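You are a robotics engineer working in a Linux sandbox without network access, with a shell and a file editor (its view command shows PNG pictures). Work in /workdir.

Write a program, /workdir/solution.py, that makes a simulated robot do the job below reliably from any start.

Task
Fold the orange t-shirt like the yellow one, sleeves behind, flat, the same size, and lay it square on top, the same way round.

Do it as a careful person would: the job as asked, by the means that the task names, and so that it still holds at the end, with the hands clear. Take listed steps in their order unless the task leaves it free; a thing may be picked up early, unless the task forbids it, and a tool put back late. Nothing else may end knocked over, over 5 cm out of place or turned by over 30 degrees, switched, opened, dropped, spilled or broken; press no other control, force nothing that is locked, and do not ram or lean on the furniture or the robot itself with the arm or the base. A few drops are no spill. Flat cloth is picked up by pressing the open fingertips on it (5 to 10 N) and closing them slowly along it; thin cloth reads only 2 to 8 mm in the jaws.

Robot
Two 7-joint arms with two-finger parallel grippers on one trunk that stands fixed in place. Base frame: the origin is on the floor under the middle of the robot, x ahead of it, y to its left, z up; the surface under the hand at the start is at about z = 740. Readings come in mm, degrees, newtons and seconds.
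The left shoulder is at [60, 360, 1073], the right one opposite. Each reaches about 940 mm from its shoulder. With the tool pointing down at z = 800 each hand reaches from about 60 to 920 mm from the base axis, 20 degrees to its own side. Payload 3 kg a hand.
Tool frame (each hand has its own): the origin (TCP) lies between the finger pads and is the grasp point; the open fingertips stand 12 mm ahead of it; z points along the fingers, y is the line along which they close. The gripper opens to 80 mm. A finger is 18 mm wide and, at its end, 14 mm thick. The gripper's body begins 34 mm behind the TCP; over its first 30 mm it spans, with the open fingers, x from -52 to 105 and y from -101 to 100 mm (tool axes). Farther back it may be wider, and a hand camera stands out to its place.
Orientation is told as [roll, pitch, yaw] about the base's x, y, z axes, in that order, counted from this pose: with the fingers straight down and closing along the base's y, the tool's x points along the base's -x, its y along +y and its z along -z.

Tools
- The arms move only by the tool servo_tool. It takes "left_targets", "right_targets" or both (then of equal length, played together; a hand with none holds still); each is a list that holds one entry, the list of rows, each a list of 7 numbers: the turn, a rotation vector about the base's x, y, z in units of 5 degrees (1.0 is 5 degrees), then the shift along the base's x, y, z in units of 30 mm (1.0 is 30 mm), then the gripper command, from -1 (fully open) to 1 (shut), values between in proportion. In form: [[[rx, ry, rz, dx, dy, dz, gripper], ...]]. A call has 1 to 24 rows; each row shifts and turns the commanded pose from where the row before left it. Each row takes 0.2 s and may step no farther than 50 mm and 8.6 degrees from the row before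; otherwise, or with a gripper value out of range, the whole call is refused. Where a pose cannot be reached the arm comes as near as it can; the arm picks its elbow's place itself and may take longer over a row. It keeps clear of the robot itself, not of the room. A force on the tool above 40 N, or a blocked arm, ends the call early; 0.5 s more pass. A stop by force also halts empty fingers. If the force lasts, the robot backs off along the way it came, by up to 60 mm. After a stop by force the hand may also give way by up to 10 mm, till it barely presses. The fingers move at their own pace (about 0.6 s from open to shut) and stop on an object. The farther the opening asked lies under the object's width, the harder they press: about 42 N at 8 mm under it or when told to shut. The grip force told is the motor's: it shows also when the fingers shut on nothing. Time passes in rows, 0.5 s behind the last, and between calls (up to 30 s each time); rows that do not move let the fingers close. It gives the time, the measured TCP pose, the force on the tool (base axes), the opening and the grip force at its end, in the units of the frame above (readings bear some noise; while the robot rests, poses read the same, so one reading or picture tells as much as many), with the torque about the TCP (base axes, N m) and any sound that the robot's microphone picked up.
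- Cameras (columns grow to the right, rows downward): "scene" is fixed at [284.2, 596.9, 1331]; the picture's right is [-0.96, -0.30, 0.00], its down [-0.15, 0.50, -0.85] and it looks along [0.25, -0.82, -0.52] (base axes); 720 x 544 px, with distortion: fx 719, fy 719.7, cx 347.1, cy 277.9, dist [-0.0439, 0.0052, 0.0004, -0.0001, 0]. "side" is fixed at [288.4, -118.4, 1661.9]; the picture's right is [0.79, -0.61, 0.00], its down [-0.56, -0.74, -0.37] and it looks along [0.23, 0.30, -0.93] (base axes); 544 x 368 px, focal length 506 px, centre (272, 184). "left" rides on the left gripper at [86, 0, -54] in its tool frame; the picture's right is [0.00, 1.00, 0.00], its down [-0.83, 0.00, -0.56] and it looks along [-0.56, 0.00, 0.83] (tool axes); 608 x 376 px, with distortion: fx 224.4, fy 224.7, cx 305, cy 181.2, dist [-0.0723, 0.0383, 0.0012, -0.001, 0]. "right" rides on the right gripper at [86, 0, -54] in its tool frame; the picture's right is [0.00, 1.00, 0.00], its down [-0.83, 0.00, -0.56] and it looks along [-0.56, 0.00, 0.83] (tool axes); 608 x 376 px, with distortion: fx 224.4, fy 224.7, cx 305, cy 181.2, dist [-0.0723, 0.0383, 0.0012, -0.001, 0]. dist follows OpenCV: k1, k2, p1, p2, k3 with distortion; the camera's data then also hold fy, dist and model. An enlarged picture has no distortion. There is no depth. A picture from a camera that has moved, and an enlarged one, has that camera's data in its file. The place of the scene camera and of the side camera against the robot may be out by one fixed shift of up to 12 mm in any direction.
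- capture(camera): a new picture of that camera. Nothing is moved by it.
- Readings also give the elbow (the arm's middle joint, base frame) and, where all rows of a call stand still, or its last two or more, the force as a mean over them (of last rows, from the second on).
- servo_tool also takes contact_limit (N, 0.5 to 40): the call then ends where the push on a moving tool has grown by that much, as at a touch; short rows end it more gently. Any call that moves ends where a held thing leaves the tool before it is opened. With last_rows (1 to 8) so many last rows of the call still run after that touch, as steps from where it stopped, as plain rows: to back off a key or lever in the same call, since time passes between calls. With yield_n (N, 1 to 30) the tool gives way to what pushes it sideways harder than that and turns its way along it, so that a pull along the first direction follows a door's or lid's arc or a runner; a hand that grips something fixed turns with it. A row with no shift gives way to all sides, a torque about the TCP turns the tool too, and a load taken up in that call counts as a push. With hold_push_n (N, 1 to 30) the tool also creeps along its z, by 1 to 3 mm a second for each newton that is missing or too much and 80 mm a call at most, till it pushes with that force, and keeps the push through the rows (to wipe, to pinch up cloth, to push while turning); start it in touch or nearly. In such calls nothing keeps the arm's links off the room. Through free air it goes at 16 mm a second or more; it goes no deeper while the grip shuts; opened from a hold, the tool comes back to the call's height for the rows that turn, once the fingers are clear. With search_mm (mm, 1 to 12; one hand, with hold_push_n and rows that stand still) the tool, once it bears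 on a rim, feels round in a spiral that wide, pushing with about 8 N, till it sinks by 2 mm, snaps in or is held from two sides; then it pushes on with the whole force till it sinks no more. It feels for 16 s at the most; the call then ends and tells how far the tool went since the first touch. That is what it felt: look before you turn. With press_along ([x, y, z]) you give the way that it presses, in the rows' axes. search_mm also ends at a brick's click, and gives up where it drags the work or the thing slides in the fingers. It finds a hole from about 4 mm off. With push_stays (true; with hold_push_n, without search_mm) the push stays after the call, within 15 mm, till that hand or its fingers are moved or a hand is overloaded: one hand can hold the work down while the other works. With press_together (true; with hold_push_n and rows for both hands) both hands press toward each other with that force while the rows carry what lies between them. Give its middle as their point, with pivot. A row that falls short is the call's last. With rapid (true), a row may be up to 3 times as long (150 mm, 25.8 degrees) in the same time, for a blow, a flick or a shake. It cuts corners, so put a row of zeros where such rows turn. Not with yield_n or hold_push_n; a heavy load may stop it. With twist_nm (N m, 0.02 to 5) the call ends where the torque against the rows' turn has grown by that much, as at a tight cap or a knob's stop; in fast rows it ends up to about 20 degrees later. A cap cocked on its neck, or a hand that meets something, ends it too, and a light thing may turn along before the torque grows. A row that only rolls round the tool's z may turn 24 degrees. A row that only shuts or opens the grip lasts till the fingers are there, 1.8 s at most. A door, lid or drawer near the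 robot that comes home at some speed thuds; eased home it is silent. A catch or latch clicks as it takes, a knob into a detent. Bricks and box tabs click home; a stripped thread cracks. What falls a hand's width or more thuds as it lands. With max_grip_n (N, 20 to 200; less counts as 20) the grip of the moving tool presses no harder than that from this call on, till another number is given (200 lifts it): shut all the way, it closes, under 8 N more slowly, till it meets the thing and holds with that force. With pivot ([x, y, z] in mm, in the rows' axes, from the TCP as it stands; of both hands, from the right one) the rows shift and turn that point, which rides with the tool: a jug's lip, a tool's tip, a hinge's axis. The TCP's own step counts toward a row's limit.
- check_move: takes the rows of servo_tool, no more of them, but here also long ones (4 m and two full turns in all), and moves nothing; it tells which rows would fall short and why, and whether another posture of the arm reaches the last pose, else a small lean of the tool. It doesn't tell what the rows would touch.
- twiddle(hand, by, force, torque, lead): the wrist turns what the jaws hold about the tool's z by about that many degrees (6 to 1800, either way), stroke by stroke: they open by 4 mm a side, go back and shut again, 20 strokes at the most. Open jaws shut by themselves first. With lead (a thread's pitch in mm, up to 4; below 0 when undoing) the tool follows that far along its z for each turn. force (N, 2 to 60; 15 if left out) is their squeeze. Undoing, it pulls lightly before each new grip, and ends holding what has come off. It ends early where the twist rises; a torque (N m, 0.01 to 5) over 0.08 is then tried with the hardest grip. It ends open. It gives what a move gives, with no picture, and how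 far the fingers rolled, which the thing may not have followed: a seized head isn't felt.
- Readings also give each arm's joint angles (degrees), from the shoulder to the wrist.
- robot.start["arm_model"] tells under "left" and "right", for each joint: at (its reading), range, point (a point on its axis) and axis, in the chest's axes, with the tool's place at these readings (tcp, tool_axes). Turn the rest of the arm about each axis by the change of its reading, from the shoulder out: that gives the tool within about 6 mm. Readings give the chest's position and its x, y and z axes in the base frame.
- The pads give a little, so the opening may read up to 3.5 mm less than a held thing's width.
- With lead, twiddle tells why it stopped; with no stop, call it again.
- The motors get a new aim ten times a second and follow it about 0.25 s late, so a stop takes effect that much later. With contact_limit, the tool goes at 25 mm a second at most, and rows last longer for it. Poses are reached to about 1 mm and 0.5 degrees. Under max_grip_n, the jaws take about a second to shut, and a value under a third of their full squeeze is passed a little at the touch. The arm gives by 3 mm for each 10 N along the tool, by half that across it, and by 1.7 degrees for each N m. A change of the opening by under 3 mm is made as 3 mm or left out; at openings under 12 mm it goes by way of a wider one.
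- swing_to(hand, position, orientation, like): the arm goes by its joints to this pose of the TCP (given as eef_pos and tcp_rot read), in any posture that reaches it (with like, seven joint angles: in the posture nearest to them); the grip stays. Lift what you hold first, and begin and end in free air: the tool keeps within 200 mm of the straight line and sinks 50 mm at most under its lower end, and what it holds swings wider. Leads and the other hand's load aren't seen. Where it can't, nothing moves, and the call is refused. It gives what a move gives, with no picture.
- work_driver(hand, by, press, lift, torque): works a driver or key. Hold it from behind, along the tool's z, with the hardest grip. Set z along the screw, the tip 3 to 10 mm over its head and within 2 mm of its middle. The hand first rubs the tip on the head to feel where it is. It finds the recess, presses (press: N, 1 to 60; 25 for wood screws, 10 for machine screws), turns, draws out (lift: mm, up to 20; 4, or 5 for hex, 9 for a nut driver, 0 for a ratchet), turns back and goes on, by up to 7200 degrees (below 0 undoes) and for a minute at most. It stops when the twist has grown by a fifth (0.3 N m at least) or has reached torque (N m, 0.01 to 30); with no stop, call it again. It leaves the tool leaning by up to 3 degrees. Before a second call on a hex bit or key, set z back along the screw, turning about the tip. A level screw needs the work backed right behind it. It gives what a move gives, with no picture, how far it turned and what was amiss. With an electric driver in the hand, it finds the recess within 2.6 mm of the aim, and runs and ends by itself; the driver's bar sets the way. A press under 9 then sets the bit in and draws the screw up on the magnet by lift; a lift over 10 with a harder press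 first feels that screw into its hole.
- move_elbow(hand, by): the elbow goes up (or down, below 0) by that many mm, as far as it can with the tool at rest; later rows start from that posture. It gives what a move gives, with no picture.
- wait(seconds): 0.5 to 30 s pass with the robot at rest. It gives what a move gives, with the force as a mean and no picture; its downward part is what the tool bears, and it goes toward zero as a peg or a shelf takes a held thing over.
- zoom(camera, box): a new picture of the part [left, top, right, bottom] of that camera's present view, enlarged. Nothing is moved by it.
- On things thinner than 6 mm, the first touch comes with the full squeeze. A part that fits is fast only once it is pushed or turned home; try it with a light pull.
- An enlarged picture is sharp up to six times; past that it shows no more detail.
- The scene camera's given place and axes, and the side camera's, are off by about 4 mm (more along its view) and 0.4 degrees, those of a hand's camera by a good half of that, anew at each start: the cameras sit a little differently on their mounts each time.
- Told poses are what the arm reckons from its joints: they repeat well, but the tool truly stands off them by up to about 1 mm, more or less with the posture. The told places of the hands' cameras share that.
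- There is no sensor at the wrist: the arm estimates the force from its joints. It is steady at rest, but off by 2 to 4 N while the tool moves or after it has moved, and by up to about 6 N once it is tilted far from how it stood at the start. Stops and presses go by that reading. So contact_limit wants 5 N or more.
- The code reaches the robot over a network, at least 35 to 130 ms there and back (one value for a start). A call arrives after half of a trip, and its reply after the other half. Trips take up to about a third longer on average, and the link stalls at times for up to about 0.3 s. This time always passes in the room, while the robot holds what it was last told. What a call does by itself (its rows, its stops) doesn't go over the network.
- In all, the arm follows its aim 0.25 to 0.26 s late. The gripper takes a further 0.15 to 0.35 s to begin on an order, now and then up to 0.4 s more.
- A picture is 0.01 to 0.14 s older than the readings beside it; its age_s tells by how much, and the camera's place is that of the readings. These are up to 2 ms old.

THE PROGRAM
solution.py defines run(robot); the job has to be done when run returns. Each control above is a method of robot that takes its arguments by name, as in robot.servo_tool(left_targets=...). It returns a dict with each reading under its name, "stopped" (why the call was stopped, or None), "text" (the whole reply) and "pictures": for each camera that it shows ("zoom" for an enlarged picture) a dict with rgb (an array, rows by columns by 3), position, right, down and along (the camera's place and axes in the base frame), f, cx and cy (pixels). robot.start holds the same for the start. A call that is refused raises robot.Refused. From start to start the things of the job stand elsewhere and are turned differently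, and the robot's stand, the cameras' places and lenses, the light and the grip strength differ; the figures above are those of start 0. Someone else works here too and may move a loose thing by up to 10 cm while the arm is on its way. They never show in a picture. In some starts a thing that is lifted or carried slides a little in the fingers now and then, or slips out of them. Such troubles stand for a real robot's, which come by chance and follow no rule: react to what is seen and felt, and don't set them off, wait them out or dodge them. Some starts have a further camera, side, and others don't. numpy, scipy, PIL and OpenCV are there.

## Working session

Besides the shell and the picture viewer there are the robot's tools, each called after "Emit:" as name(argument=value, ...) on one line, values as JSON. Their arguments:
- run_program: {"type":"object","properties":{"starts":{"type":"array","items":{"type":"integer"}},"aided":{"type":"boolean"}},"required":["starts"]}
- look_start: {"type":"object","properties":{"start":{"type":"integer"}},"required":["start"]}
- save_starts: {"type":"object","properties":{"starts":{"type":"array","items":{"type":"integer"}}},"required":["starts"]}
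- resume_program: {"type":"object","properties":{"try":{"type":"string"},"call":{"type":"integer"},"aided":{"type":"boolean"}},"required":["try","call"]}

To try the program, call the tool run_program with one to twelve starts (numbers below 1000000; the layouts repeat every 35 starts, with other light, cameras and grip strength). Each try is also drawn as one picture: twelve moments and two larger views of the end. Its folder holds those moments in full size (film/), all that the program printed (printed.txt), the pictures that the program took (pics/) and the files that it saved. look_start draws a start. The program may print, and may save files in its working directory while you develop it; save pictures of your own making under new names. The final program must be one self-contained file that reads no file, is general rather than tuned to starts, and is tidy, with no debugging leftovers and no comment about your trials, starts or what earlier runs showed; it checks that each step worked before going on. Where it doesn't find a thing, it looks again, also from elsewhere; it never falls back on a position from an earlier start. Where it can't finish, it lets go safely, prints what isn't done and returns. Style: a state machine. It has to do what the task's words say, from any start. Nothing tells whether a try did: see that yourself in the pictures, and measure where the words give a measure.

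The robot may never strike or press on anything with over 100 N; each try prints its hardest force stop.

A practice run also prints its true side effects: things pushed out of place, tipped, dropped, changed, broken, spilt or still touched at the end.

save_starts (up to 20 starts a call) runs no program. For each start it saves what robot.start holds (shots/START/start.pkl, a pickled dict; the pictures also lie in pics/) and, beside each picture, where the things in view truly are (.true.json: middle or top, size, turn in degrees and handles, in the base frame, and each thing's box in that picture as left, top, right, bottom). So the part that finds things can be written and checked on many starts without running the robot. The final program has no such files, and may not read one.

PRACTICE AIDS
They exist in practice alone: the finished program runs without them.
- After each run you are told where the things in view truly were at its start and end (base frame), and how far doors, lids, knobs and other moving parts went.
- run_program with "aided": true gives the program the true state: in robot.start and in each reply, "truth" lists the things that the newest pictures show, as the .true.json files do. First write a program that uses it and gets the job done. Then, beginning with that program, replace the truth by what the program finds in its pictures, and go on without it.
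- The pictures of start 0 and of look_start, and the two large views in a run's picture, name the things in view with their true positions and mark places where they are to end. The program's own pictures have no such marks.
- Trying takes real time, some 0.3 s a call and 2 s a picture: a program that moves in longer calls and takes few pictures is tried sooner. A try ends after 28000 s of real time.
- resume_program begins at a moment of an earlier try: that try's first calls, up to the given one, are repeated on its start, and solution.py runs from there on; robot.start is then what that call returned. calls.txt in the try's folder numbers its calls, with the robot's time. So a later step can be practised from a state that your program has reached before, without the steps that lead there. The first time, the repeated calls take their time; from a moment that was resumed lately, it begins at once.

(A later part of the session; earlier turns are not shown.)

View /workdir/tmp/a.png

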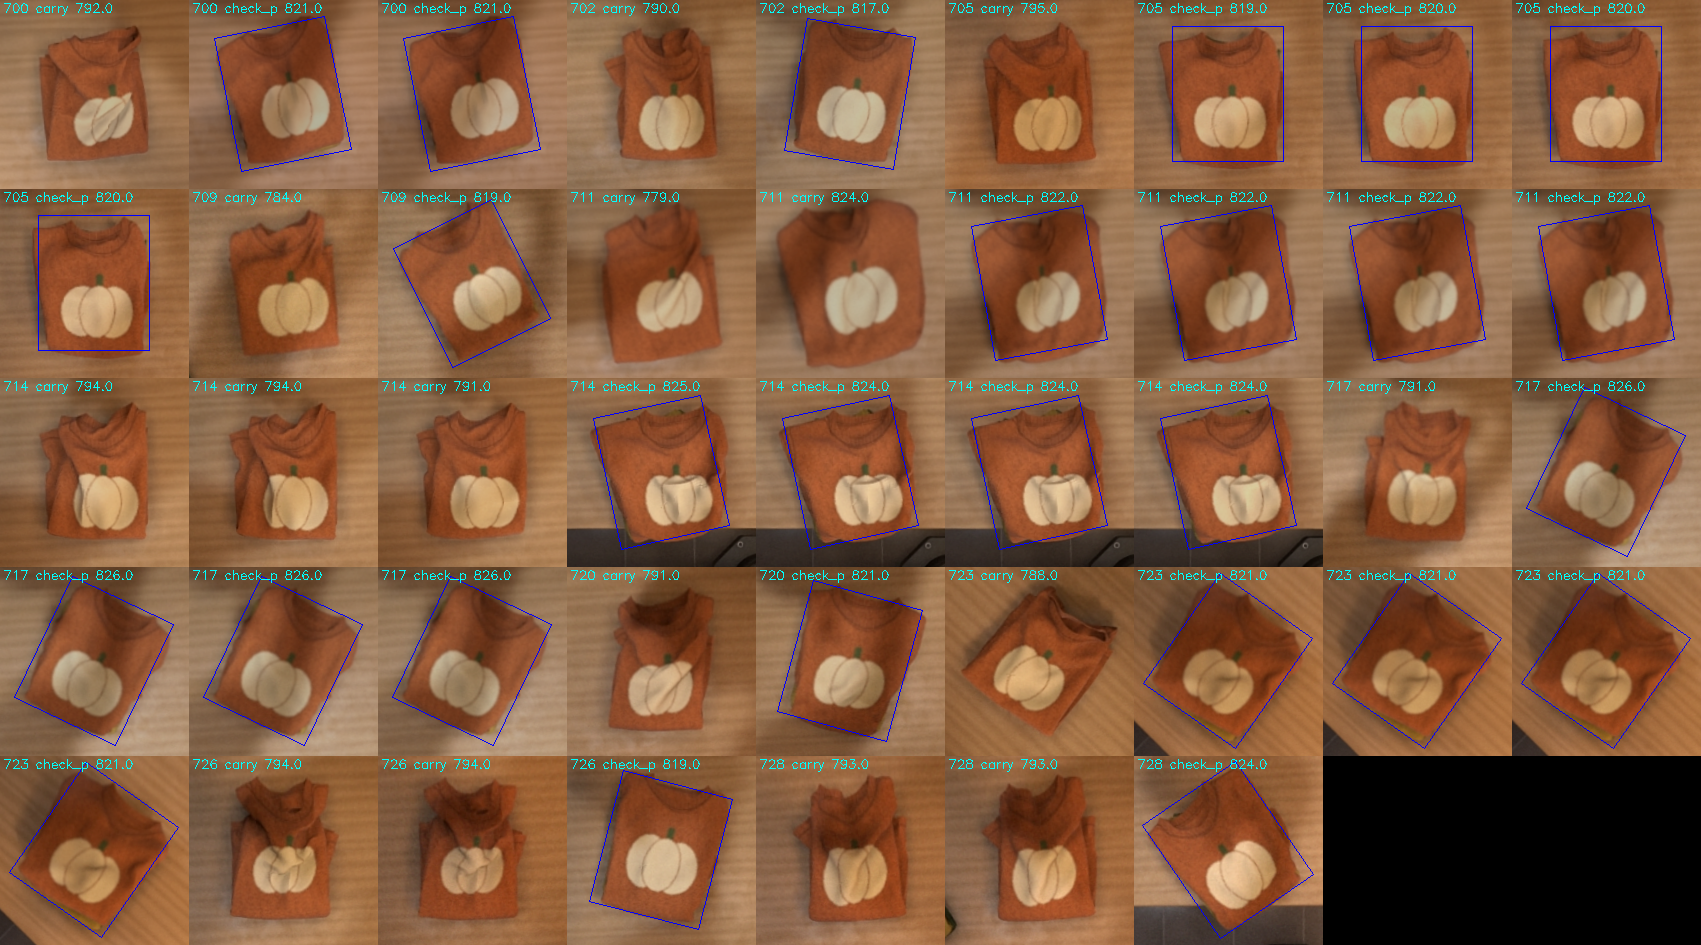

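```bash
cd /workdir && grep -n -B6 -A3 -m1 '!!' runs/037_start731/log.txt | cut -c1-420; echo; grep -n -A60 'state: turn_over' runs/037_start731/log.txt | head -24 | cut -c1-420; echo ======; grep -n -A14 'state: carry' runs/037_start711/log.txt | head -20 | cut -c1-420
```

```text
29- 150.4   look fold_sides call 83 area 68392   top 778.0
30- 159.0   pinch call 88 l[619, 0, 755] F5.4 w3.5 q[17, 49, 17, 97, -21, 37, 71]
31- 169.2   look fold_sides call 91 area 65492   top 776.0
32- 169.2 state: turn_over
33- 180.7   held pinch ([275, -12, 758], [2.6, -0.6, 10.1]) ([263, -153, 756], [3.7, -2.6, 17.9]) [[640.0, -1.0, 742.0], [653.0, -114.0, 754.0], [379.0, -83.0, 757.0], [317.0, -138.0, 760.0]]
34- 180.7   pinch call 98 l[275, -12, 758] F10.1 w3.8 q[4, 44, 53, 153, 36, -26, -86] r[263, -153, 756] F17.9 w4.6 q[24, 19, 3, 160, -87, 0, 27]
35: 180.7 !! 99 ["right hand out of reach, approached as far as the arm can: row 2 (row 2: the arm would meet the robot's body; short by 15.0 mm and 3.0 degrees)"] ([311, -16, 817], [-10, 36, 63, 155, 33, -16, -84]) ([294, -155, 803], [-23, 14, 39, 168, -62, -4, -10])
36- 182.1 !! 100 ["right hand out of reach, approached as far as the arm can: row 1 (row 1: the arm would meet the robot's body; short by 26.0 mm and 5.0 degrees)"] ([319, -16, 832], [-15, 35, 67, 155, 32, -14, -84]) ([294, -155, 803], [-23, 14, 40, 168, -62, -4, -10])
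37- 182.9 !! 101 ["right hand out of reach, approached as far as the arm can: row 1 (row 1: the arm would meet the robot's body; short by 26.0 mm and 5.0 degrees)"] ([323, -18, 840], [-17, 34, 68, 155, 32, -13, -84]) ([293, -155, 803], [-23, 14, 40, 168, -62, -4, -10])
38- 183.7 !! 102 ["right hand out of reach, approached as far as the arm can: row 1 (row 1: the arm would meet the robot's body; short by 26.0 mm and 5.0 degrees)"] ([324, -19, 844], [-18, 34, 70, 155, 31, -12, -84]) ([293, -155, 803], [-23, 14, 40, 168, -62, -4, -10])

32: 169.2 state: turn_over
33- 180.7   held pinch ([275, -12, 758], [2.6, -0.6, 10.1]) ([263, -153, 756], [3.7, -2.6, 17.9]) [[640.0, -1.0, 742.0], [653.0, -114.0, 754.0], [379.0, -83.0, 757.0], [317.0, -138.0, 760.0]]
34- 180.7   pinch call 98 l[275, -12, 758] F10.1 w3.8 q[4, 44, 53, 153, 36, -26, -86] r[263, -153, 756] F17.9 w4.6 q[24, 19, 3, 160, -87, 0, 27]
35- 180.7 !! 99 ["right hand out of reach, approached as far as the arm can: row 2 (row 2: the arm would meet the robot's body; short by 15.0 mm and 3.0 degrees)"] ([311, -16, 817], [-10, 36, 63, 155, 33, -16, -84]) ([294, -155, 803], [-23, 14, 39, 168, -62, -4, -10])
36- 182.1 !! 100 ["right hand out of reach, approached as far as the arm can: row 1 (row 1: the arm would meet the robot's body; short by 26.0 mm and 5.0 degrees)"] ([319, -16, 832], [-15, 35, 67, 155, 32, -14, -84]) ([294, -155, 803], [-23, 14, 40, 168, -62, -4, -10])
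37- 182.9 !! 101 ["right hand out of reach, approached as far as the arm can: row 1 (row 1: the arm would meet the robot's body; short by 26.0 mm and 5.0 degrees)"] ([323, -18, 840], [-17, 34, 68, 155, 32, -13, -84]) ([293, -155, 803], [-23, 14, 40, 168, -62, -4, -10])
38- 183.7 !! 102 ["right hand out of reach, approached as far as the arm can: row 1 (row 1: the arm would meet the robot's body; short by 26.0 mm and 5.0 degrees)"] ([324, -19, 844], [-18, 34, 70, 155, 31, -12, -84]) ([293, -155, 803], [-23, 14, 40, 168, -62, -4, -10])
39- 184.5 !! 103 ["right hand out of reach, approached as far as the arm can: row 1 (row 1: the arm would meet the robot's body; short by 26.0 mm and 5.0 degrees)"] ([327, -19, 846], [-18, 33, 70, 155, 31, -11, -84]) ([293, -155, 803], [-23, 14, 40, 168, -62, -4, -10])
40- 185.4 !! 104 ["right hand out of reach, approached as far as the arm can: row 1 (row 1: the arm would meet the robot's body; short by 26.0 mm and 5.0 degrees)"] ([326, -20, 846], [-19, 34, 70, 155, 31, -12, -84]) ([293, -155, 803], [-23, 14, 40, 168, -62, -4, -10])
41- 186.2 !! 105 ["right hand out of reach, approached as far as the arm can: row 1 (row 1: the arm would meet the robot's body; short by 26.0 mm and 5.0 degrees)"] ([326, -19, 847], [-19, 34, 70, 155, 31, -12, -84]) ([293, -155, 803], [-23, 14, 40, 168, -62, -4, -10])
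42- 187.0 !! 106 ["right hand out of reach, approached as far as the arm can: row 1 (row 1: the arm would meet the robot's body; short by 26.0 mm and 5.0 degrees)"] ([327, -19, 847], [-19, 34, 70, 155, 31, -12, -84]) ([293, -155, 803], [-23, 14, 40, 168, -62, -4, -10])
43- 187.8 !! 107 ["right hand out of reach, approached as far as the arm can: row 1 (row 1: the arm would meet the robot's body; short by 26.0 mm and 5.0 degrees)"] ([327, -19, 847], [-19, 34, 70, 155, 31, -12, -84]) ([293, -155, 803], [-23, 14, 40, 168, -62, -4, -10])
44- 188.6 !! 108 ["right hand out of reach, approached as far as the arm can: row 1 (row 1: the arm would meet the robot's body; short by 26.0 mm and 5.0 degrees)"] ([327, -18, 848], [-20, 33, 70, 155, 31, -12, -84]) ([293, -155, 803], [-23, 14, 40, 168, -62, -4, -10])
45- 189.4 !! 109 ["right hand out of reach, approached as far as the arm can: row 1 (row 1: the arm would meet the robot's body; short by 26.0 mm and 5.0 degrees)"] ([327, -18, 848], [-19, 33, 70, 155, 31, -11, -83]) ([293, -155, 803], [-23, 14, 40, 168, -62, -4, -10])
46- 190.2 !! 110 ["right hand out of reach, approached as far as the arm can: row 1 (row 1: the arm would meet the robot's body; short by 26.0 mm and 5.0 degrees)"] ([326, -19, 848], [-19, 34, 70, 155, 31, -12, -83]) ([293, -155, 803], [-23, 14, 40, 168, -62, -4, -10])
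47- 191.0 !! 111 ["right hand out of reach, approached as far as the arm can: row 1 (row 1: the arm would meet the robot's body; short by 26.0 mm and 5.0 degrees)"] ([326, -19, 847], [-19, 33, 70, 155, 31, -12, -84]) ([293, -155, 803], [-23, 14, 40, 168, -62, -4, -10])
48- 191.8 trouble: a place is out of reach
49- 191.8 !! 112 ["right hand out of reach, approached as far as the arm can: row 2 (row 2: the arm would meet the robot's body; short by 42.0 mm and 2.0 degrees)"] ([327, -18, 875], [-27, 28, 78, 156, 32, -7, -81]) ([293, -155, 803], [-23, 14, 40, 168, -62, -4, -10])
50- 193.4 !! 113 ["right hand out of reach, approached as far as the arm can: row 1 (row 1: the arm would meet the robot's body; short by 42.0 mm and 2.0 degrees)"] ([327, -19, 889], [-31, 26, 83, 156, 32, -4, -80]) ([293, -155, 803], [-23, 14, 40, 168, -62, -4, -10])
51- 194.2 !! 114 ["right hand out of reach, approached as far as the arm can: row 1 (row 1: the arm would meet the robot's body; short by 42.0 mm and 2.0 degrees)"] ([327, -19, 896], [-34, 25, 86, 156, 32, -3, -79]) ([293, -155, 803], [-23, 14, 40, 168, -62, -4, -10])
52- 195.1 !! 115 ["right hand out of reach, approached as far as the arm can: row 1 (row 1: the arm would meet the robot's body; short by 42.0 mm and 2.0 degrees)"] ([327, -19, 898], [-35, 24, 87, 157, 32, -2, -79]) ([293, -155, 803], [-23, 14, 40, 168, -62, -4, -10])
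53- 195.9 !! 116 ["right hand out of reach, approached as far as the arm can: row 1 (row 1: the arm would meet the robot's body; short by 42.0 mm and 2.0 degrees)"] ([326, -19, 902], [-36, 24, 88, 157, 32, -2, -78]) ([293, -155, 803], [-23, 14, 40, 168, -62, -4, -10])
54- 196.7 !! 117 ["right hand out of reach, approached as far as the arm can: row 1 (row 1: the arm would meet the robot's body; short by 42.0 mm and 2.0 degrees)"] ([327, -19, 901], [-36, 24, 88, 157, 32, -2, -78]) ([293, -155, 803], [-23, 14, 40, 168, -62, -4, -10])
55- 197.5 !! 118 ["right hand out of reach, approached as far as the arm can: row 1 (row 1: the arm would meet the robot's body; short by 42.0 mm and 2.0 degrees)"] ([326, -19, 902], [-36, 24, 88, 157, 32, -2, -78]) ([293, -155, 803], [-23, 14, 40, 168, -62, -4, -10])
======
35: 176.9 state: carry
36- 185.4   look carry call 100 area 42264 up  top 779.0
37- 185.4   packet [190, 258] 0.9 6.0
38- 188.2   pile [497, 286] 10.4 [192, 232, 780] [494.0, 291.0, 771.0] -79.0
39- 198.7   held pinch ([501, 63, 761], [0.2, 1.3, 6.6]) ([518, -86, 759], [3.1, -1.4, 8.1]) [[637.0, 60.0, 748.0], [647.0, -22.0, 755.0], [629.0, -22.0, 751.0], [646.0, 64.0, 749.0]]
40- 198.7   pinch call 111 l[501, 63, 761] F6.6 w6.7 q[-6, 39, 33, 127, -46, 24, -20] r[518, -86, 759] F8.1 w4.3 q[0, 36, 29, 130, 41, 13, -113]
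41- 203.8   held transfer ([562, 373, 1014], [-0.8, -0.7, 0.3]) ([589, 228, 1013], [0.8, 0.5, 0.1]) [[555.0, 337.0, 849.0], [589.0, 240.0, 828.0], [573.0, 274.0, 816.0], [553.0, 327.0, 845.0]]
42- 207.9 !! 115 ["left hand out of reach, approached as far as the arm can: row 1 (row 1: the arm would meet the robot's body; short by 32.0 mm and 0.0 degrees)"] ([385, 341, 817], [-107, 55, 71, 162, -77, 33, -42]) ([413, 195, 848], [34, 34, 23, 114, 10, 19, -58])
43- 208.7 !! 116 ["left hand out of reach, approached as far as the arm can: row 1 (row 1: the arm would meet the robot's body; short by 34.0 mm and 0.0 degrees)"] ([385, 341, 817], [-107, 55, 71, 162, -77, 33, -42]) ([413, 195, 866], [34, 32, 24, 115, 10, 21, -57])
44- 209.4 !! 117 ["left hand out of reach, approached as far as the arm can: row 1 (row 1: the arm would meet the robot's body; short by 34.0 mm and 0.0 degrees)"] ([385, 341, 817], [-107, 55, 71, 162, -77, 33, -42]) ([412, 195, 875], [33, 31, 24, 115, 11, 22, -57])
45- 210.1 !! 118 ["left hand out of reach, approached as far as the arm can: row 1 (row 1: the arm would meet the robot's body; short by 34.0 mm and 0.0 degrees)"] ([385, 341, 817], [-107, 55, 71, 162, -77, 33, -42]) ([411, 195, 880], [33, 31, 24, 115, 11, 22, -58])
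46- 210.9 !! 119 ["left hand out of reach, approached as far as the arm can: row 1 (row 1: the arm would meet the robot's body; short by 34.0 mm and 0.0 degrees)"] ([385, 341, 817], [-107, 55, 71, 162, -77, 33, -42]) ([412, 194, 882], [33, 30, 24, 115, 11, 23, -58])
47- 211.6 !! 120 ["left hand out of reach, approached as far as the arm can: row 1 (row 1: the arm would meet the robot's body; short by 34.0 mm and 0.0 degrees)"] ([385, 341, 817], [-107, 55, 71, 162, -77, 33, -42]) ([412, 194, 884], [33, 30, 24, 115, 11, 22, -57])
48- 212.4 !! 121 ["left hand out of reach, approached as far as the arm can: row 1 (row 1: the arm would meet the robot's body; short by 34.0 mm and 0.0 degrees)"] ([385, 341, 817], [-107, 55, 71, 162, -77, 33, -42]) ([412, 194, 883], [33, 30, 24, 115, 11, 22, -58])
49- 213.1 !! 122 ["left hand out of reach, approached as far as the arm can: row 1 (row 1: the arm would meet the robot's body; short by 34.0 mm and 0.0 degrees)"] ([385, 341, 817], [-107, 55, 71, 162, -77, 33, -42]) ([412, 194, 884], [33, 30, 24, 115, 11, 22, -58])
--
70: 227.8 state: carry
71- 234.7   look carry call 144 area 55600 up  top 824.0
72- 234.7   packet [237, 271] 0.9 8.0
73- 234.7 state: smooth
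```

```bash
cd /workdir && cat src/c_motion.py
```

```text
# ---------------------------------------------------------------- motion

Goal = namedtuple("Goal", "position rotation opening", defaults=(None, None, None))
Leg = namedtuple("Leg", "goals step rows", defaults=(48.0, 1))

OPEN, SHUT = 80.0, 0.0
ELBOW_OUT = [-45, 25, 50, 100, -20, 100, 0]
# Lowest points of the gripper's body and camera from the TCP, with the fingers straight down.
HOUSING = np.array([(x, y, 34) for x in (-30, 30) for y in (-101, -50, 50, 101)]
                   + [(-105, -15, 36), (-105, 15, 36), (52, 0, 34)], float)
CAMERA = vec(-86, 0, 54)
STRETCH = (225.0, 702.0)
# Lean that keeps the wrists apart while both hands hold the strip or the packet.
SPLAY = 22.0


def shoulder_of(hand):
    return vec(60, 360 * SIDE[hand], 1073)


def span(hand, xy):
    """Level distance from the hand's shoulder."""
    return np.linalg.norm(np.asarray(xy, float)[..., :2] - shoulder_of(hand)[:2], axis=-1)


def stretch(hand, position, rotation):
    """Distance from the shoulder to the wrist's bend at this pose."""
    fingers = rotation.apply([0, 0, -1])
    arm = position - 207 * fingers - shoulder_of(hand)
    along = arm @ fingers
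    return np.hypot(along, np.linalg.norm(arm - along * fingers) - 88)


def overreach(hand, position, rotation):
    """By how much the pose is too far for the arm (above 0) or too near (below 0)."""
    distance = stretch(hand, position, rotation)
    return distance - np.clip(distance, *STRETCH)


def leaned(hand, position, rotation, floor, keep_jaws_level=False):
    """The rotation, leaned as far as the arm needs to get there and the housing allows."""
    excess = overreach(hand, position, rotation)
    if excess == 0:
        return rotation
    axis = np.sign(excess) * unit(np.cross(rotation.apply([0, 0, -1]), position - shoulder_of(hand)))
    if keep_jaws_level:
        closing = rotation.apply([0, 1, 0])
        axis = closing * np.sign(closing @ axis)
    options = [rotation]
    for angle in range(2, 62, 2):
        option = Rotation.from_rotvec(axis * angle, degrees=True) * rotation
        if position[2] + option.apply(HOUSING)[:, 2].min() < floor + 5:
            break
        options.append(option)
    return min(options, key=lambda option: abs(overreach(hand, position, option)))


def overlooking(hand, centre, radius, z):
    """The steepest pose in reach from which the hand's camera sees a level disc."""
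    bearing = heading_of(vec(*centre) - shoulder_of(hand)[:2])
    for pitch in range(18, -25, -3):
        near, far = np.tan(np.radians(vec(-4, 45) - pitch))
        height = 2 * radius / (far - near)
        for yaw in (0, bearing / 2, bearing):
            rotation = rot(0, pitch, yaw)
            eye = vec(*(centre - height * (near + far) / 2 * direction(yaw)), z + height)
            goal = Goal(eye - rotation.apply(CAMERA), rotation, OPEN)
            if overreach(hand, goal.position, rotation) == 0:
                return goal
    return goal


def watching(hand, hang):
    """Three poses round the hanging shirt from which the hand's camera sees its lower half."""
    bearing = heading_of(hang - shoulder_of(hand)[:2])
    poses = [(heading, Goal(vec(*(hang - 270 * direction(heading)), TABLE + 275),
                            rot(0, -50, heading), OPEN))
             for heading in bearing - SIDE[hand] * np.arange(18, 100, 2)]
    poses = [pose for pose in poses if overreach(hand, *pose[1][:2]) == 0][:27] or poses[:27]
    return [poses[0], poses[-1], poses[len(poses) // 2]]


def touchdown(target):
    """How far past the target's middle both hands can hang the packet."""
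    return max((d for d in range(-120, 85, 5) if all(
        span(hand, target.world((78 * SIDE[hand], d))) < 917 for hand in HANDS)), default=-120)


def pinching(hand, place, rotation, opening, top, floor):
    """The goal at which the open fingertips touch cloth of that height."""
    rotation = leaned(hand, vec(*place, top + 12), rotation, floor, keep_jaws_level=True)
    lift = 9 * abs(rotation.apply([1, 0, 0])[2])
    return Goal(vec(*place, top + lift) - 12 * rotation.apply([0, 0, -1]), rotation, opening)


def between(start, end, step=48.0, rows=1):
    """Goals row by row from start to end, short enough for the servo."""
    turns = {hand: (end[hand].rotation * start[hand].rotation.inv()).as_rotvec() for hand in end}
    shifts = {hand: end[hand].position - start[hand].position for hand in end}
    count = int(np.ceil(max(rows, *(np.linalg.norm(v) / step - 1e-6 for v in shifts.values()),
                            *(np.degrees(np.linalg.norm(v)) / 8.4 - 1e-6 for v in turns.values()))))
    return [{hand: Goal(start[hand].position + shifts[hand] * k / count,
                        Rotation.from_rotvec(turns[hand] * k / count) * start[hand].rotation,
                        end[hand].opening) for hand in end} for k in range(1, count + 1)]


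class Arms:
    """Both arms, moved by absolute goals."""

    def __init__(self, robot):
        self.robot = robot
        self.reading = robot.start
        self.floor = TABLE
        self.aim, self.wanted, self.neutral = {}, {}, {}
        for hand in HANDS:
            self.aim[hand] = Goal(opening=OPEN)
            self.settle(hand)

    def position(self, hand):
        return vec(*self.reading[hand + "_eef_pos"])

    def holds(self, hand):
        return self.aim[hand].opening == SHUT and self.reading[hand + "_width"] > 0.7

    def settle(self, hand):
        """Takes the measured pose as the commanded one."""
        self.wanted[hand] = rot(*self.reading[hand + "_tcp_rot"])
        self.aim[hand] = Goal(self.position(hand), self.wanted[hand], self.aim[hand].opening)

    def view(self, hand):
        picture = self.robot.capture(camera=hand)["pictures"][hand]
        view = View(picture, self.neutral.get(hand))
        self.neutral[hand] = view.neutral
        return view

    def move(self, *legs):
        """Runs through the legs; what a goal leaves out stays as it was."""
        hands = [hand for hand in HANDS if any(hand in leg.goals for leg in legs)]
        now = {hand: self.aim[hand] for hand in hands}
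        path = []
        for leg in legs:
            end = {hand: self.complete(hand, leg.goals.get(hand, Goal()), now[hand])
                   for hand in hands}
            path += between(now, end, leg.step, leg.rows)
            now = end
        self.follow(path)

    def complete(self, hand, goal, before):
        opening = before.opening if goal.opening is None else goal.opening
        if goal.position is None and goal.rotation is None:
            return before._replace(opening=opening)
        position = before.position if goal.position is None else vec(*goal.position)
        if goal.rotation is not None:
            self.wanted[hand] = goal.rotation
        return Goal(position, leaned(hand, position, self.wanted[hand], self.floor), opening)

    def follow(self, path):
        """Sends the rows; after one that falls short it goes on with the next."""
        last, shortfalls = path[-1], 0
        while path:
            path = between(self.aim, path[0], 49.5) + path[1:]
            done = min(len(path), 24)
            self.reading = self.robot.servo_tool(**{
                hand + "_targets": [self.rows(hand, path[:done])] for hand in last})
            short = re.search(r"out of reach.*?row (\d+)", self.reading["text"])
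            if short:
                done, shortfalls = int(short.group(1)), shortfalls + 1
            self.aim.update(path[done - 1])
            path = path[done:]
            if short or self.reading["stopped"]:
                for hand in last:
                    self.settle(hand)
            if self.reading["stopped"]:
                raise (Bump if "force" in self.reading["stopped"] else Trouble)(self.reading["stopped"])
            if shortfalls > 12:
                break
        if any(np.linalg.norm(self.position(hand) - last[hand].position) > 30 for hand in last):
            raise Trouble("a place is out of reach")

    def rows(self, hand, path):
        rows, before = [], self.aim[hand]
        for goal in (step[hand] for step in path):
            turn = (goal.rotation * before.rotation.inv()).as_rotvec(degrees=True) / 5
            shift = (goal.position - before.position) / 30
            rows.append([*map(float, turn), *map(float, shift), float(1 - goal.opening / 40)])
            before = goal
        return rows

    def unwind(self, hand, always=False):
        """Brings the elbow outward before the shoulder or the wrist winds up to its stop."""
        joints = self.reading[hand + "_joint angles"]
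        wound = joints[2] < -25 or (joints[1] < 0 and abs(joints[0]) > 80) or joints[5] < -20
        if not (wound or always):
            return
        try:
            self.reading = self.robot.swing_to(
                hand=hand, position=self.reading[hand + "_eef_pos"],
                orientation=self.reading[hand + "_tcp_rot"], like=ELBOW_OUT)
        except self.robot.Refused:
            return
        self.settle(hand)

    def raised(self, hands, by):
        return Leg({hand: Goal(self.aim[hand].position + (0, 0, by)) for hand in hands})

    def feel(self, hand, lowest):
        """Lowers the fingertips slowly till they touch; gives the height of what they met."""
        while self.position(hand)[2] - 12 > lowest:
            rows = [[0, 0, 0, 0, 0, -2.5 / 30, 1 - self.aim[hand].opening / 40]] * 20
            self.reading = self.robot.servo_tool(contact_limit=7, **{hand + "_targets": [rows]})
            self.settle(hand)
            if self.reading["stopped"]:
                break
        height = self.position(hand)[2] - 11
        self.move(self.raised([hand], 80))
        return height

    def press(self, hands, force):
        """Goes up or down a little till each hand's fingertips bear on the cloth."""
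        for _ in range(6):
            missing = {hand: force - self.reading[hand + "_ft_force"][2] for hand in hands}
            if all(-5 < value < 3 for value in missing.values()):
                return
            self.move(Leg({hand: Goal(self.aim[hand].position - (0, 0, np.clip(value * 0.5, -6, 4)))
                           for hand, value in missing.items()}))

    def pinch_up(self, hands):
        """Presses and shuts the fingers; if they judder on the table, it goes on from there."""
        for _ in range(5):
            with suppress(Bump):
                self.press(hands, 8.5)
                return self.move(grip(hands, SHUT))
            for hand in hands:
                if self.reading[hand + "_width"] > 12:
                    self.aim[hand] = self.aim[hand]._replace(opening=self.reading[hand + "_width"])
        raise Trouble("the fingers do not slide shut")


def grip(hands, opening):
    return Leg({hand: Goal(opening=opening) for hand in hands})


def pause(hands, seconds):
    return Leg({hand: Goal() for hand in hands}, rows=round(seconds / 0.2))


def parked(hand):
    return Goal((600, 480 * SIDE[hand], 950), rot(), OPEN)


def abreast(frame, half, d, z, tilt=0.0, opening=None, step=48.0):
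    """Both hands side by side across the frame, closing along it, with the cameras outward."""
    return Leg({hand: Goal(frame.at(SIDE[hand] * half, d, z),
                           rot(0, -tilt, frame.heading - 90 * SIDE[hand]), opening)
                for hand in HANDS}, step)


# ---------------------------------------------------------------- choice of places

def best_place(table, needs, reaches, headings):
    """The frame that best keeps the needed points on bare table and within reach.

    needs: (u, d, distance from the table's edge, from things, from tall things, weight)
    reaches: (hands of which one must get there, u, d, longest span)
    """
    origins = Grid((200, -450), (950, 400), 10.0).xy.reshape(-1, 2)
    best = []
    for heading in headings:
        axes = Frame((0, 0), heading)
        cost = np.full(len(origins), 0.6 * heading ** 2)
        for u, d, *distances, weight in needs:
            places = origins + axes.world((u, d))
            for field, least in zip(("inland", "room", "headroom"), distances):
                cost += weight * np.maximum(least - table.read(field, places), 0) ** 2
        for hands, u, d, longest in reaches:
            places = origins + axes.world((u, d))
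            spans = np.min([span(hand, places) for hand in hands], axis=0)
            cost += 2 * np.maximum(spans - longest, 0) ** 2
            cost += 0.01 * np.maximum(spans - longest + 150, 0) ** 2
            cost += 2 * np.maximum(270 - places[:, 0], 0) ** 2
        best.append((cost.min(), heading, origins[np.argmin(cost)]))
    _, heading, origin = min(best, key=lambda option: option[0])
    return Frame(origin, heading)


def folding_place(table):
    """Where the collar is to lie while the shirt is folded."""
    needs, reaches = [(0, d, 0, 150, 0, 1) for d in (150, 300)], []
    for side in (1, -1):
        needs += [(side * u, *rest) for u, *rest in (
            (55, 0, 15, 30, 0, 1), (80, 10, 5, 100, 0, 1), (146, 45, 10, 60, 0, 1),
            (228, 120, 22, 25, 120, 0.6), (215, 180, 15, 20, 0, 0.3), (160, 250, 20, 40, 0, 1),
            (160, 340, 20, 40, 0, 1), (160, 430, 25, 70, 80, 1), (60, 430, 25, 75, 80, 1))]
        reaches += [([HAND_AT[side]], side * 146, 440, 905), ([HAND_AT[side]], side * 68, 30, 780),
                    (HANDS, side * 140, 385, 850), (HANDS, side * 55, 385, 865)]
    return best_place(table, needs, reaches, range(-45, 46, 5))


def laying_place(table, sleeve_side):
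    """Where the hands let go of the shirt that they have drawn out by its diagonal.

    If it is known which hand holds the sleeve, the shoulders are left easy to take.
    """
    needs, reaches = [(0, 0, 20, 40, 0, 0.5), (0, -130, 0, 120, 0, 1)], []
    for side in (1, -1):
        needs += [(side * 222, 0, -50 if side == -sleeve_side else 15, 0, 130, 2)]
        reaches += [([HAND_AT[side]], side * 222, d, 800) for d in (0, -330)]
    for side in [sleeve_side] if sleeve_side else [1, -1]:
        needs += [(side * 248, -63, 15, 0, 0, 0.5), (side * 185, -215, 20, 0, 0, 1),
                  (-side * 90, -290, 15, 20, 0, 1), (-side * 100, -130, 0, 10, 0, 0.3)]
    if sleeve_side:
        side = sleeve_side
        needs += [(side * 248, -63, 35, 110, 0, 2), (-side * 23, -250, 35, 110, 0, 2),
                  (side * 185, -215, 0, 30, 0, 1), (side * 222, 0, 0, 110, 0, 1),
                  (-side * 222, 0, -50, 40, 0, 0.5)]
        reaches += [([HAND_AT[side]], side * 248, -63, 770), ([HAND_AT[-side]], -side * 23, -250, 770)]
    return best_place(table, needs, reaches, range(-45, 46, 5))


def hanging_place(table):
    """Where the shirt is held up: over bare table, and within easy reach of both hands."""
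    needs = [(0, 0, 170, 120, 0, 1)]
    reaches = [([hand], 0, 0, 690) for hand in HANDS] + [(HANDS, 0, -280, 900)]
    return best_place(table, needs, reaches, [0]).origin
```

```bash
cd /workdir && python tmp/wd.py 037; python tmp/nk.py 037; cat tmp/wd.py | head -40; python tmp/lk.py 037 fold_sides,carry,check_pile 8 1.9 230 "" "[705,711,714,728]" || true
```

```text
700 S[170 170 166 164 166 162]432 T[161 166 171 167]212 P[193 193 178 170]225 h39 P[186 188 178 168]227 h39
702 S[152 155 154 157 161 168]431 T[142 169 161 159]224 P[179 184 176 164]231 h35
705 S[159 163 161 163 165 187]435 T[152 175 171 163]233 P[192 196 188 169]241 h37 P[189 193 186 165]236 h38 P[187 193 188 166]237 h38 P[188 194 186 166]236 h38
709 S[162 164 162 160 162 180]429 T[158 172 166 163]229 P[183 180 170 156]234 h37
711 S[168 173 173 176 179 173]431 T[156 160 189 187]255 P[216 213 204 192]248 h40 P[213 209 203 192]248 h40 P[212 210 202 194]250 h40 P[212 210 203 192]250 h40
714 S[160 164 162 160 168 172]434 T[152 176 170 166]226 P[207 215 198 171]233 h43 P[218 211 194 170]231 h42 P[217 212 194 173]233 h42 P[216 211 195 172]232 h42
717 S[156 160 160 160 166 160]428 T[142 162 166 166]231 P[190 185 183 164]231 h44 P[186 184 184 164]231 h44 P[184 184 185 165]229 h44 P[187 184 185 163]231 h44
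720 S[163 163 157 151 146 151]443 T[154 150 157 152]239 P[201 195 183 153]242 h39
723 S[163 169 171 175 174 173]436 T[161 174 178 179]219 P[195 211 193 181]218 h39 P[200 209 191 181]214 h39 P[197 209 191 181]215 h39 P[198 208 191 181]215 h39
726 S[164 166 164 160 164 178]438 T[148 150 164 158]233 P[185 184 180 166]238 h37
728 S[158 158 156 156 160 182]432 T[136 180 161 159]238 P[191 193 192 161]231 h42
731 
700 u -10 (  -7) a  0 e1.9 w191 f0.94 st  3  8  |  702 u   1 (  -2) a -1 e1.6 w186 f0.94 st  3  7
705 u  -9 ( -15) a -0 e1.4 w197 f0.91 st  5  6  |  709 u -13 ( -14) a -1 e1.9 w183 f0.92 st  5  6
711 u   1 (  11) a  1 e1.9 w213 f0.91 st  9  3  |  714 u -40 ( -34) a-11 e1.4 w216 f0.87 st  7 13
717 u   3 (   3) a  1 e2.5 w191 f0.91 st  6  8  |  720 u   2 (   6) a -1 e2.4 w201 f0.89 st  2 14
723 u -22 ( -18) a-11 e2.1 w211 f0.89 st  2 16  |  726 u  -1 (   2) a -1 e1.4 w187 f0.94 st  4  4
728 u  20 (  14) a  1 e1.4 w196 f0.93 st  4  5
import sys; sys.path.insert(0,'/workdir/tmp')
from geo import tile,save,ortho,glob,pickle
exec(open('src/a_base.py').read()+open('src/b_vision.py').read()+open('src/c_motion.py').read())
def prof(cloth,h,ds,fromfar):
    f,w,L=box_of(cloth.points,h); l=f.local(cloth.points); d=(L/2-l[:,1]) if fromfar else l[:,1]+L/2
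    return [int(np.ptp(l[abs(d-x)<5,0])) if (abs(d-x)<5).any() else 0 for x in ds],int(L)
for d in sorted(glob.glob(f'runs/{sys.argv[1]}_start*')):
    L=pickle.load(open(d+'/looks.pkl','rb')); out=[]; last=None
    for k,(tag,p,T,c,pile) in enumerate(L):
        nxt=L[k+1][0] if k+1<len(L) else ''
        if tag=='fold_sides' and nxt in('carry','turn_over'): out.append('S%s%d'%prof(Cloth(View(p),c,750),0,(35,70,130,215,300,400),False))
        if tag=='carry' and last!='carry': out.append('T%s%d'%prof(Cloth(View(p),c,754),0,(35,70,130,190),True))
        if tag=='check_pile': out.append('P%s%d h%d'%(*prof(Cloth(View(p),c,792),pile[1],(35,70,130,190),True),T.get('top_z',0)-782))
        last=tag
    print(d.split('start')[1],' '.join(out).replace(', ',' '))Traceback (most recent call last):
  File "/workdir/tmp/lk.py", line 4, in <module>
    run=sys.argv[1]; tags=sys.argv[2].split(','); n=int(sys.argv[3]); res=float(sys.argv[4]); R=float(sys.argv[5]); sl=eval('slice('+sys.argv[6]+')') if len(sys.argv)>6 else slice(None)
                                                                                                                       ~~~~^^^^^^^^^^^^^^^^^^^^^^^^^^
  File "<string>", line 1, in <module>
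TypeError: slice expected at least 1 argument, got 0
```

```bash
cd /workdir && sed -n 150,267p src/b_vision.py; cat tmp/lk.py; cat tmp/tv.py
```

```text
        self.room = self.grid.depth(~(tall | (grown(pile, 9) & ~wood)))
        self.headroom = self.grid.depth(~tall)
        self.shirt, self.pile = self.grid.xy[orange], self.grid.xy[pile]

    def read(self, field, xy):
        return self.grid.read(getattr(self, field), np.asarray(xy, float)[..., :2])

    @staticmethod
    def bare_wood(seed, seen, red, warm, rich):
        """The plain surface that spreads from the seed without crossing a sharp edge."""
        plain = seen & (abs(red) < 0.09)
        if np.count_nonzero(plain & seed) < 200:
            return np.zeros_like(seen)
        for cue, lowest in ((warm, -0.3), (rich, -0.55)):
            slope = ndimage.gaussian_gradient_magnitude(cue, 1.2)
            plain = plain & (cue > np.median(cue[plain & seed]) + lowest) & (slope < 0.03)
        labels, _ = ndimage.label(opened(plain, 5))
        share = np.bincount(labels[seed], minlength=2)[1:]
        return grown(np.isin(labels, 1 + np.flatnonzero(share > 0.3 * share.max())), 5) & seen


class Square:
    """A folded shirt's outline: a frame at its middle that heads to the collar, and its size."""

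    THIN_TIPS = 6.0

    def __init__(self, points):
        box = box_of(points, 0.0)[0]
        frame = max((box.moved(turn=turn) for turn in (0, 90, 180, -90)),
                    key=lambda frame: self.notch(frame.local(points)))
        self.frame = Frame(frame.world((0, self.THIN_TIPS / 2)), wrap(frame.heading))
        self.width, self.length = np.ptp(frame.local(points), axis=0) + (0, self.THIN_TIPS)

    def outside(self, xy):
        """How far the points lie outside the outline; below 0 they are inside."""
        return (abs(self.frame.local(xy)) - (self.width / 2, self.length / 2)).max(-1)

    def share_of(self, xy):
        """The share of the points that lie on it."""
        return np.mean(self.outside(xy) < 0)

    @staticmethod
    def notch(local):
        """How far the middle of the far end lies behind the points either side of it."""
        def end(u):
            return local[abs(local[:, 0] - u) < 12, 1].max(initial=0.0)
        return min(end(52), end(-52)) - end(0) + 0.05 * (np.ptp(local[:, 1]))


Bulge = namedtuple("Bulge", "excess side line d")


class Packet:
    """The folded orange shirt's outline, in a frame at its middle."""

    def __init__(self, cloth, heading):
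        self.cloth = cloth
        self.frame, self.width, self.length = box_of(cloth.points, heading)
        outline = hull(cloth.mask)
        self.face_up = cloth.shows_print(outline)
        self.filled = cloth.grid.area(outline) / (self.width * self.length)

    def matches(self, pile, within):
        return (self.face_up and self.filled > 0.82 and abs(self.width - pile.width) < within
                and abs(self.length - pile.length) < within)

    def collar_in_middle(self):
        """Whether the notch of the collar shows in the middle of the far end."""
        fits = [fit_outline(self.cloth.grid, self.cloth.depth, trace(NECK, 6)[0],
                            self.frame.moved(u, self.length / 2, 180)) for u in (-24, 0, 24)]
        collar, errors = min(fits, key=lambda fit: fit[1].mean())
        return errors.mean() < 4.5 and abs(self.frame.local(collar.origin)[0]) < 16

    def bulge(self, pile):
        """Where a side stands out most from its own line or from the pile's, in the pile's frame."""
        local, stations = pile.frame.local(self.cloth.points), np.arange(-96, 97, 8)
        bulges = []
        for side in (1, -1):
            edge = vec(*((side * local[abs(local[:, 1] - d) < 4, 0]).max(initial=0) for d in stations))
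            line = min(pile.width / 2, np.median(edge) + 2)
            excess = np.maximum(edge - line, 0.01)
            bulges.append(Bulge(excess.max(), side, line, np.average(stations, weights=excess ** 2)))
        return max(bulges)


def yellow_points(view, centre, z):
    grid = Grid.around(centre, 260, 1.5)
    seen, red, rich = view.read(grid.points(z), "red", "rich")
    pile = largest(opened(seen & is_pile(red), 7))
    if grid.area(pile) < 15000:
        return None
    top = largest(opened(pile & (rich > np.median(rich[pile]) - 0.7), 7))
    return grid.xy[top] if not (grown(top, 5) & ~seen).any() else None


def lowest_tip(views, top, plumb):
    """The lowest tip of the cloth that hangs from top, where all views agree on cloth.

    Of two tips that hang about as low, the one nearer the plumb line is the hem corner;
    plumb is the weight of that nearness.
    """
    ranges = np.arange(-140, 141, 3.5), np.arange(-140, 141, 3.5), np.arange(-570, -140, 3.0)
    points = top + np.stack(np.meshgrid(*ranges, indexing="ij"), -1)
    solid = np.ones(points.shape[:3], bool)
    sightings = np.zeros(points.shape[:3], int)
    for view in views:
        seen, dyed = view.read(points[solid], "dyed")
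        orange = seen & (dyed > 0)
        sightings[solid] += orange
        solid[solid] = orange | ~seen
    cloth = points[largest(ndimage.binary_opening(sightings * solid >= 3, np.ones((2, 2, 2))))]
    if len(cloth) < 2000:
        raise Trouble("no hanging shirt in sight")
    aside = np.linalg.norm(cloth[:, :2] - top[:2], axis=1)
    tip = cloth[np.argmin(cloth[:, 2] + plumb * aside)]
    near = cloth[np.linalg.norm(cloth - tip, axis=1) < 25]
    bottom = near[:, 2].min()
    return vec(*near[near[:, 2] < bottom + 7, :2].mean(0), bottom)
import sys; sys.path.insert(0,'/workdir/tmp')
from geo import *
# lk.py RUN tags ncols res radius [max per run] [starts]
run=sys.argv[1]; tags=sys.argv[2].split(','); n=int(sys.argv[3]); res=float(sys.argv[4]); R=float(sys.argv[5]); sl=eval('slice('+sys.argv[6]+')') if len(sys.argv)>6 else slice(None)
only=eval(sys.argv[7]) if len(sys.argv)>7 else None
ims=[]
for d in sorted(glob.glob(f'/workdir/runs/{run}_start*'),key=lambda s:int(s.split('start')[1])):
    s=int(d.split('start')[1])
    if only and s not in only: continue
    try: L=pickle.load(open(d+'/looks.pkl','rb'))
    except Exception: continue
    for tag,p,T,c,pile in [l for l in L if tags==['all'] or l[0] in tags][sl]:
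        z=795 if tag in('check_pile','take_off','push_pile_back') else 748
        if z>790: c=pile[0]
        o=ortho(p,c[0]-R,c[0]+R,c[1]-R,c[1]+R,z,res); o=np.uint8(np.clip(o*(150/max(60,np.percentile(o[...,0],60))),0,255))
        if z>790:
            a=np.radians(pile[1]); dd=np.array([np.cos(a),np.sin(a)]); uu=np.array([-dd[1],dd[0]])
            q=np.array([uu*i*pile[2]/2+dd*j*pile[3]/2 for i,j in ((1,1),(1,-1),(-1,-1),(-1,1))]); cv2.polylines(o,[((R-q[:,::-1])/res).astype('i4')],True,(0,0,255))
        cv2.putText(o,f'{s} {tag[:7]} {T.get("top_z","")}',(3,12),0,.42,(0,255,255)); ims.append(o)
save('/workdir/tmp/a.png',tile(ims,min(n,len(ims))))
import sys,pickle,re; sys.path.insert(0,'/workdir/tmp')
from geo import *
ims=[]
for it in sys.argv[1].split(','):
    r,s=it.split(':'); L=pickle.load(open(f'runs/{r}_start{s}/looks.pkl','rb'))
    k=[i for i,l in enumerate(L) if l[0]=='carry'][0]
    c=L[k-1][3]; res=1.5
    log=open(f'runs/{r}_start{s}/log.txt').read(); b=log[log.index('state: turn_over'):]
    p=re.search(r'pinch call \d+ l(\[.*?\]) F\S+ w(\S+) q\[.*?\] r(\[.*?\]) F\S+ w(\S+)',b)
    for l,z in ((L[k-1],750),(L[k],758)):
        im=ortho(l[1],c[0]-260,c[0]+260,c[1]-150,c[1]+150,z,res).copy()
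        px=lambda q:(int((c[1]+150-q[1])/res),int((c[0]+260-q[0])/res))
        for g in (p[1],p[3]): cv2.circle(im,px(eval(g)),4,(0,255,255),1)
        for q in l[2].get('own_corners',[]): cv2.circle(im,px(q),3,(255,255,255),-1)
        cv2.putText(im,f'{s} {p[2]} {p[4]}',(3,14),0,0.5,(0,255,255),1); ims.append(im)
save('tmp/a.png',tile(ims,10))
```

```bash
cd /workdir && python tmp/tv.py 037:700,037:702,037:709,037:720,037:726,037:705,037:711,037:714,037:723,037:728 && cp tmp/a.png tmp/b.png && python tmp/lk.py 037 check_pile 4 0.8 160 "-1,None" "[700,705,711,714,717,720,723,728]"
```

```text
(no output)
```

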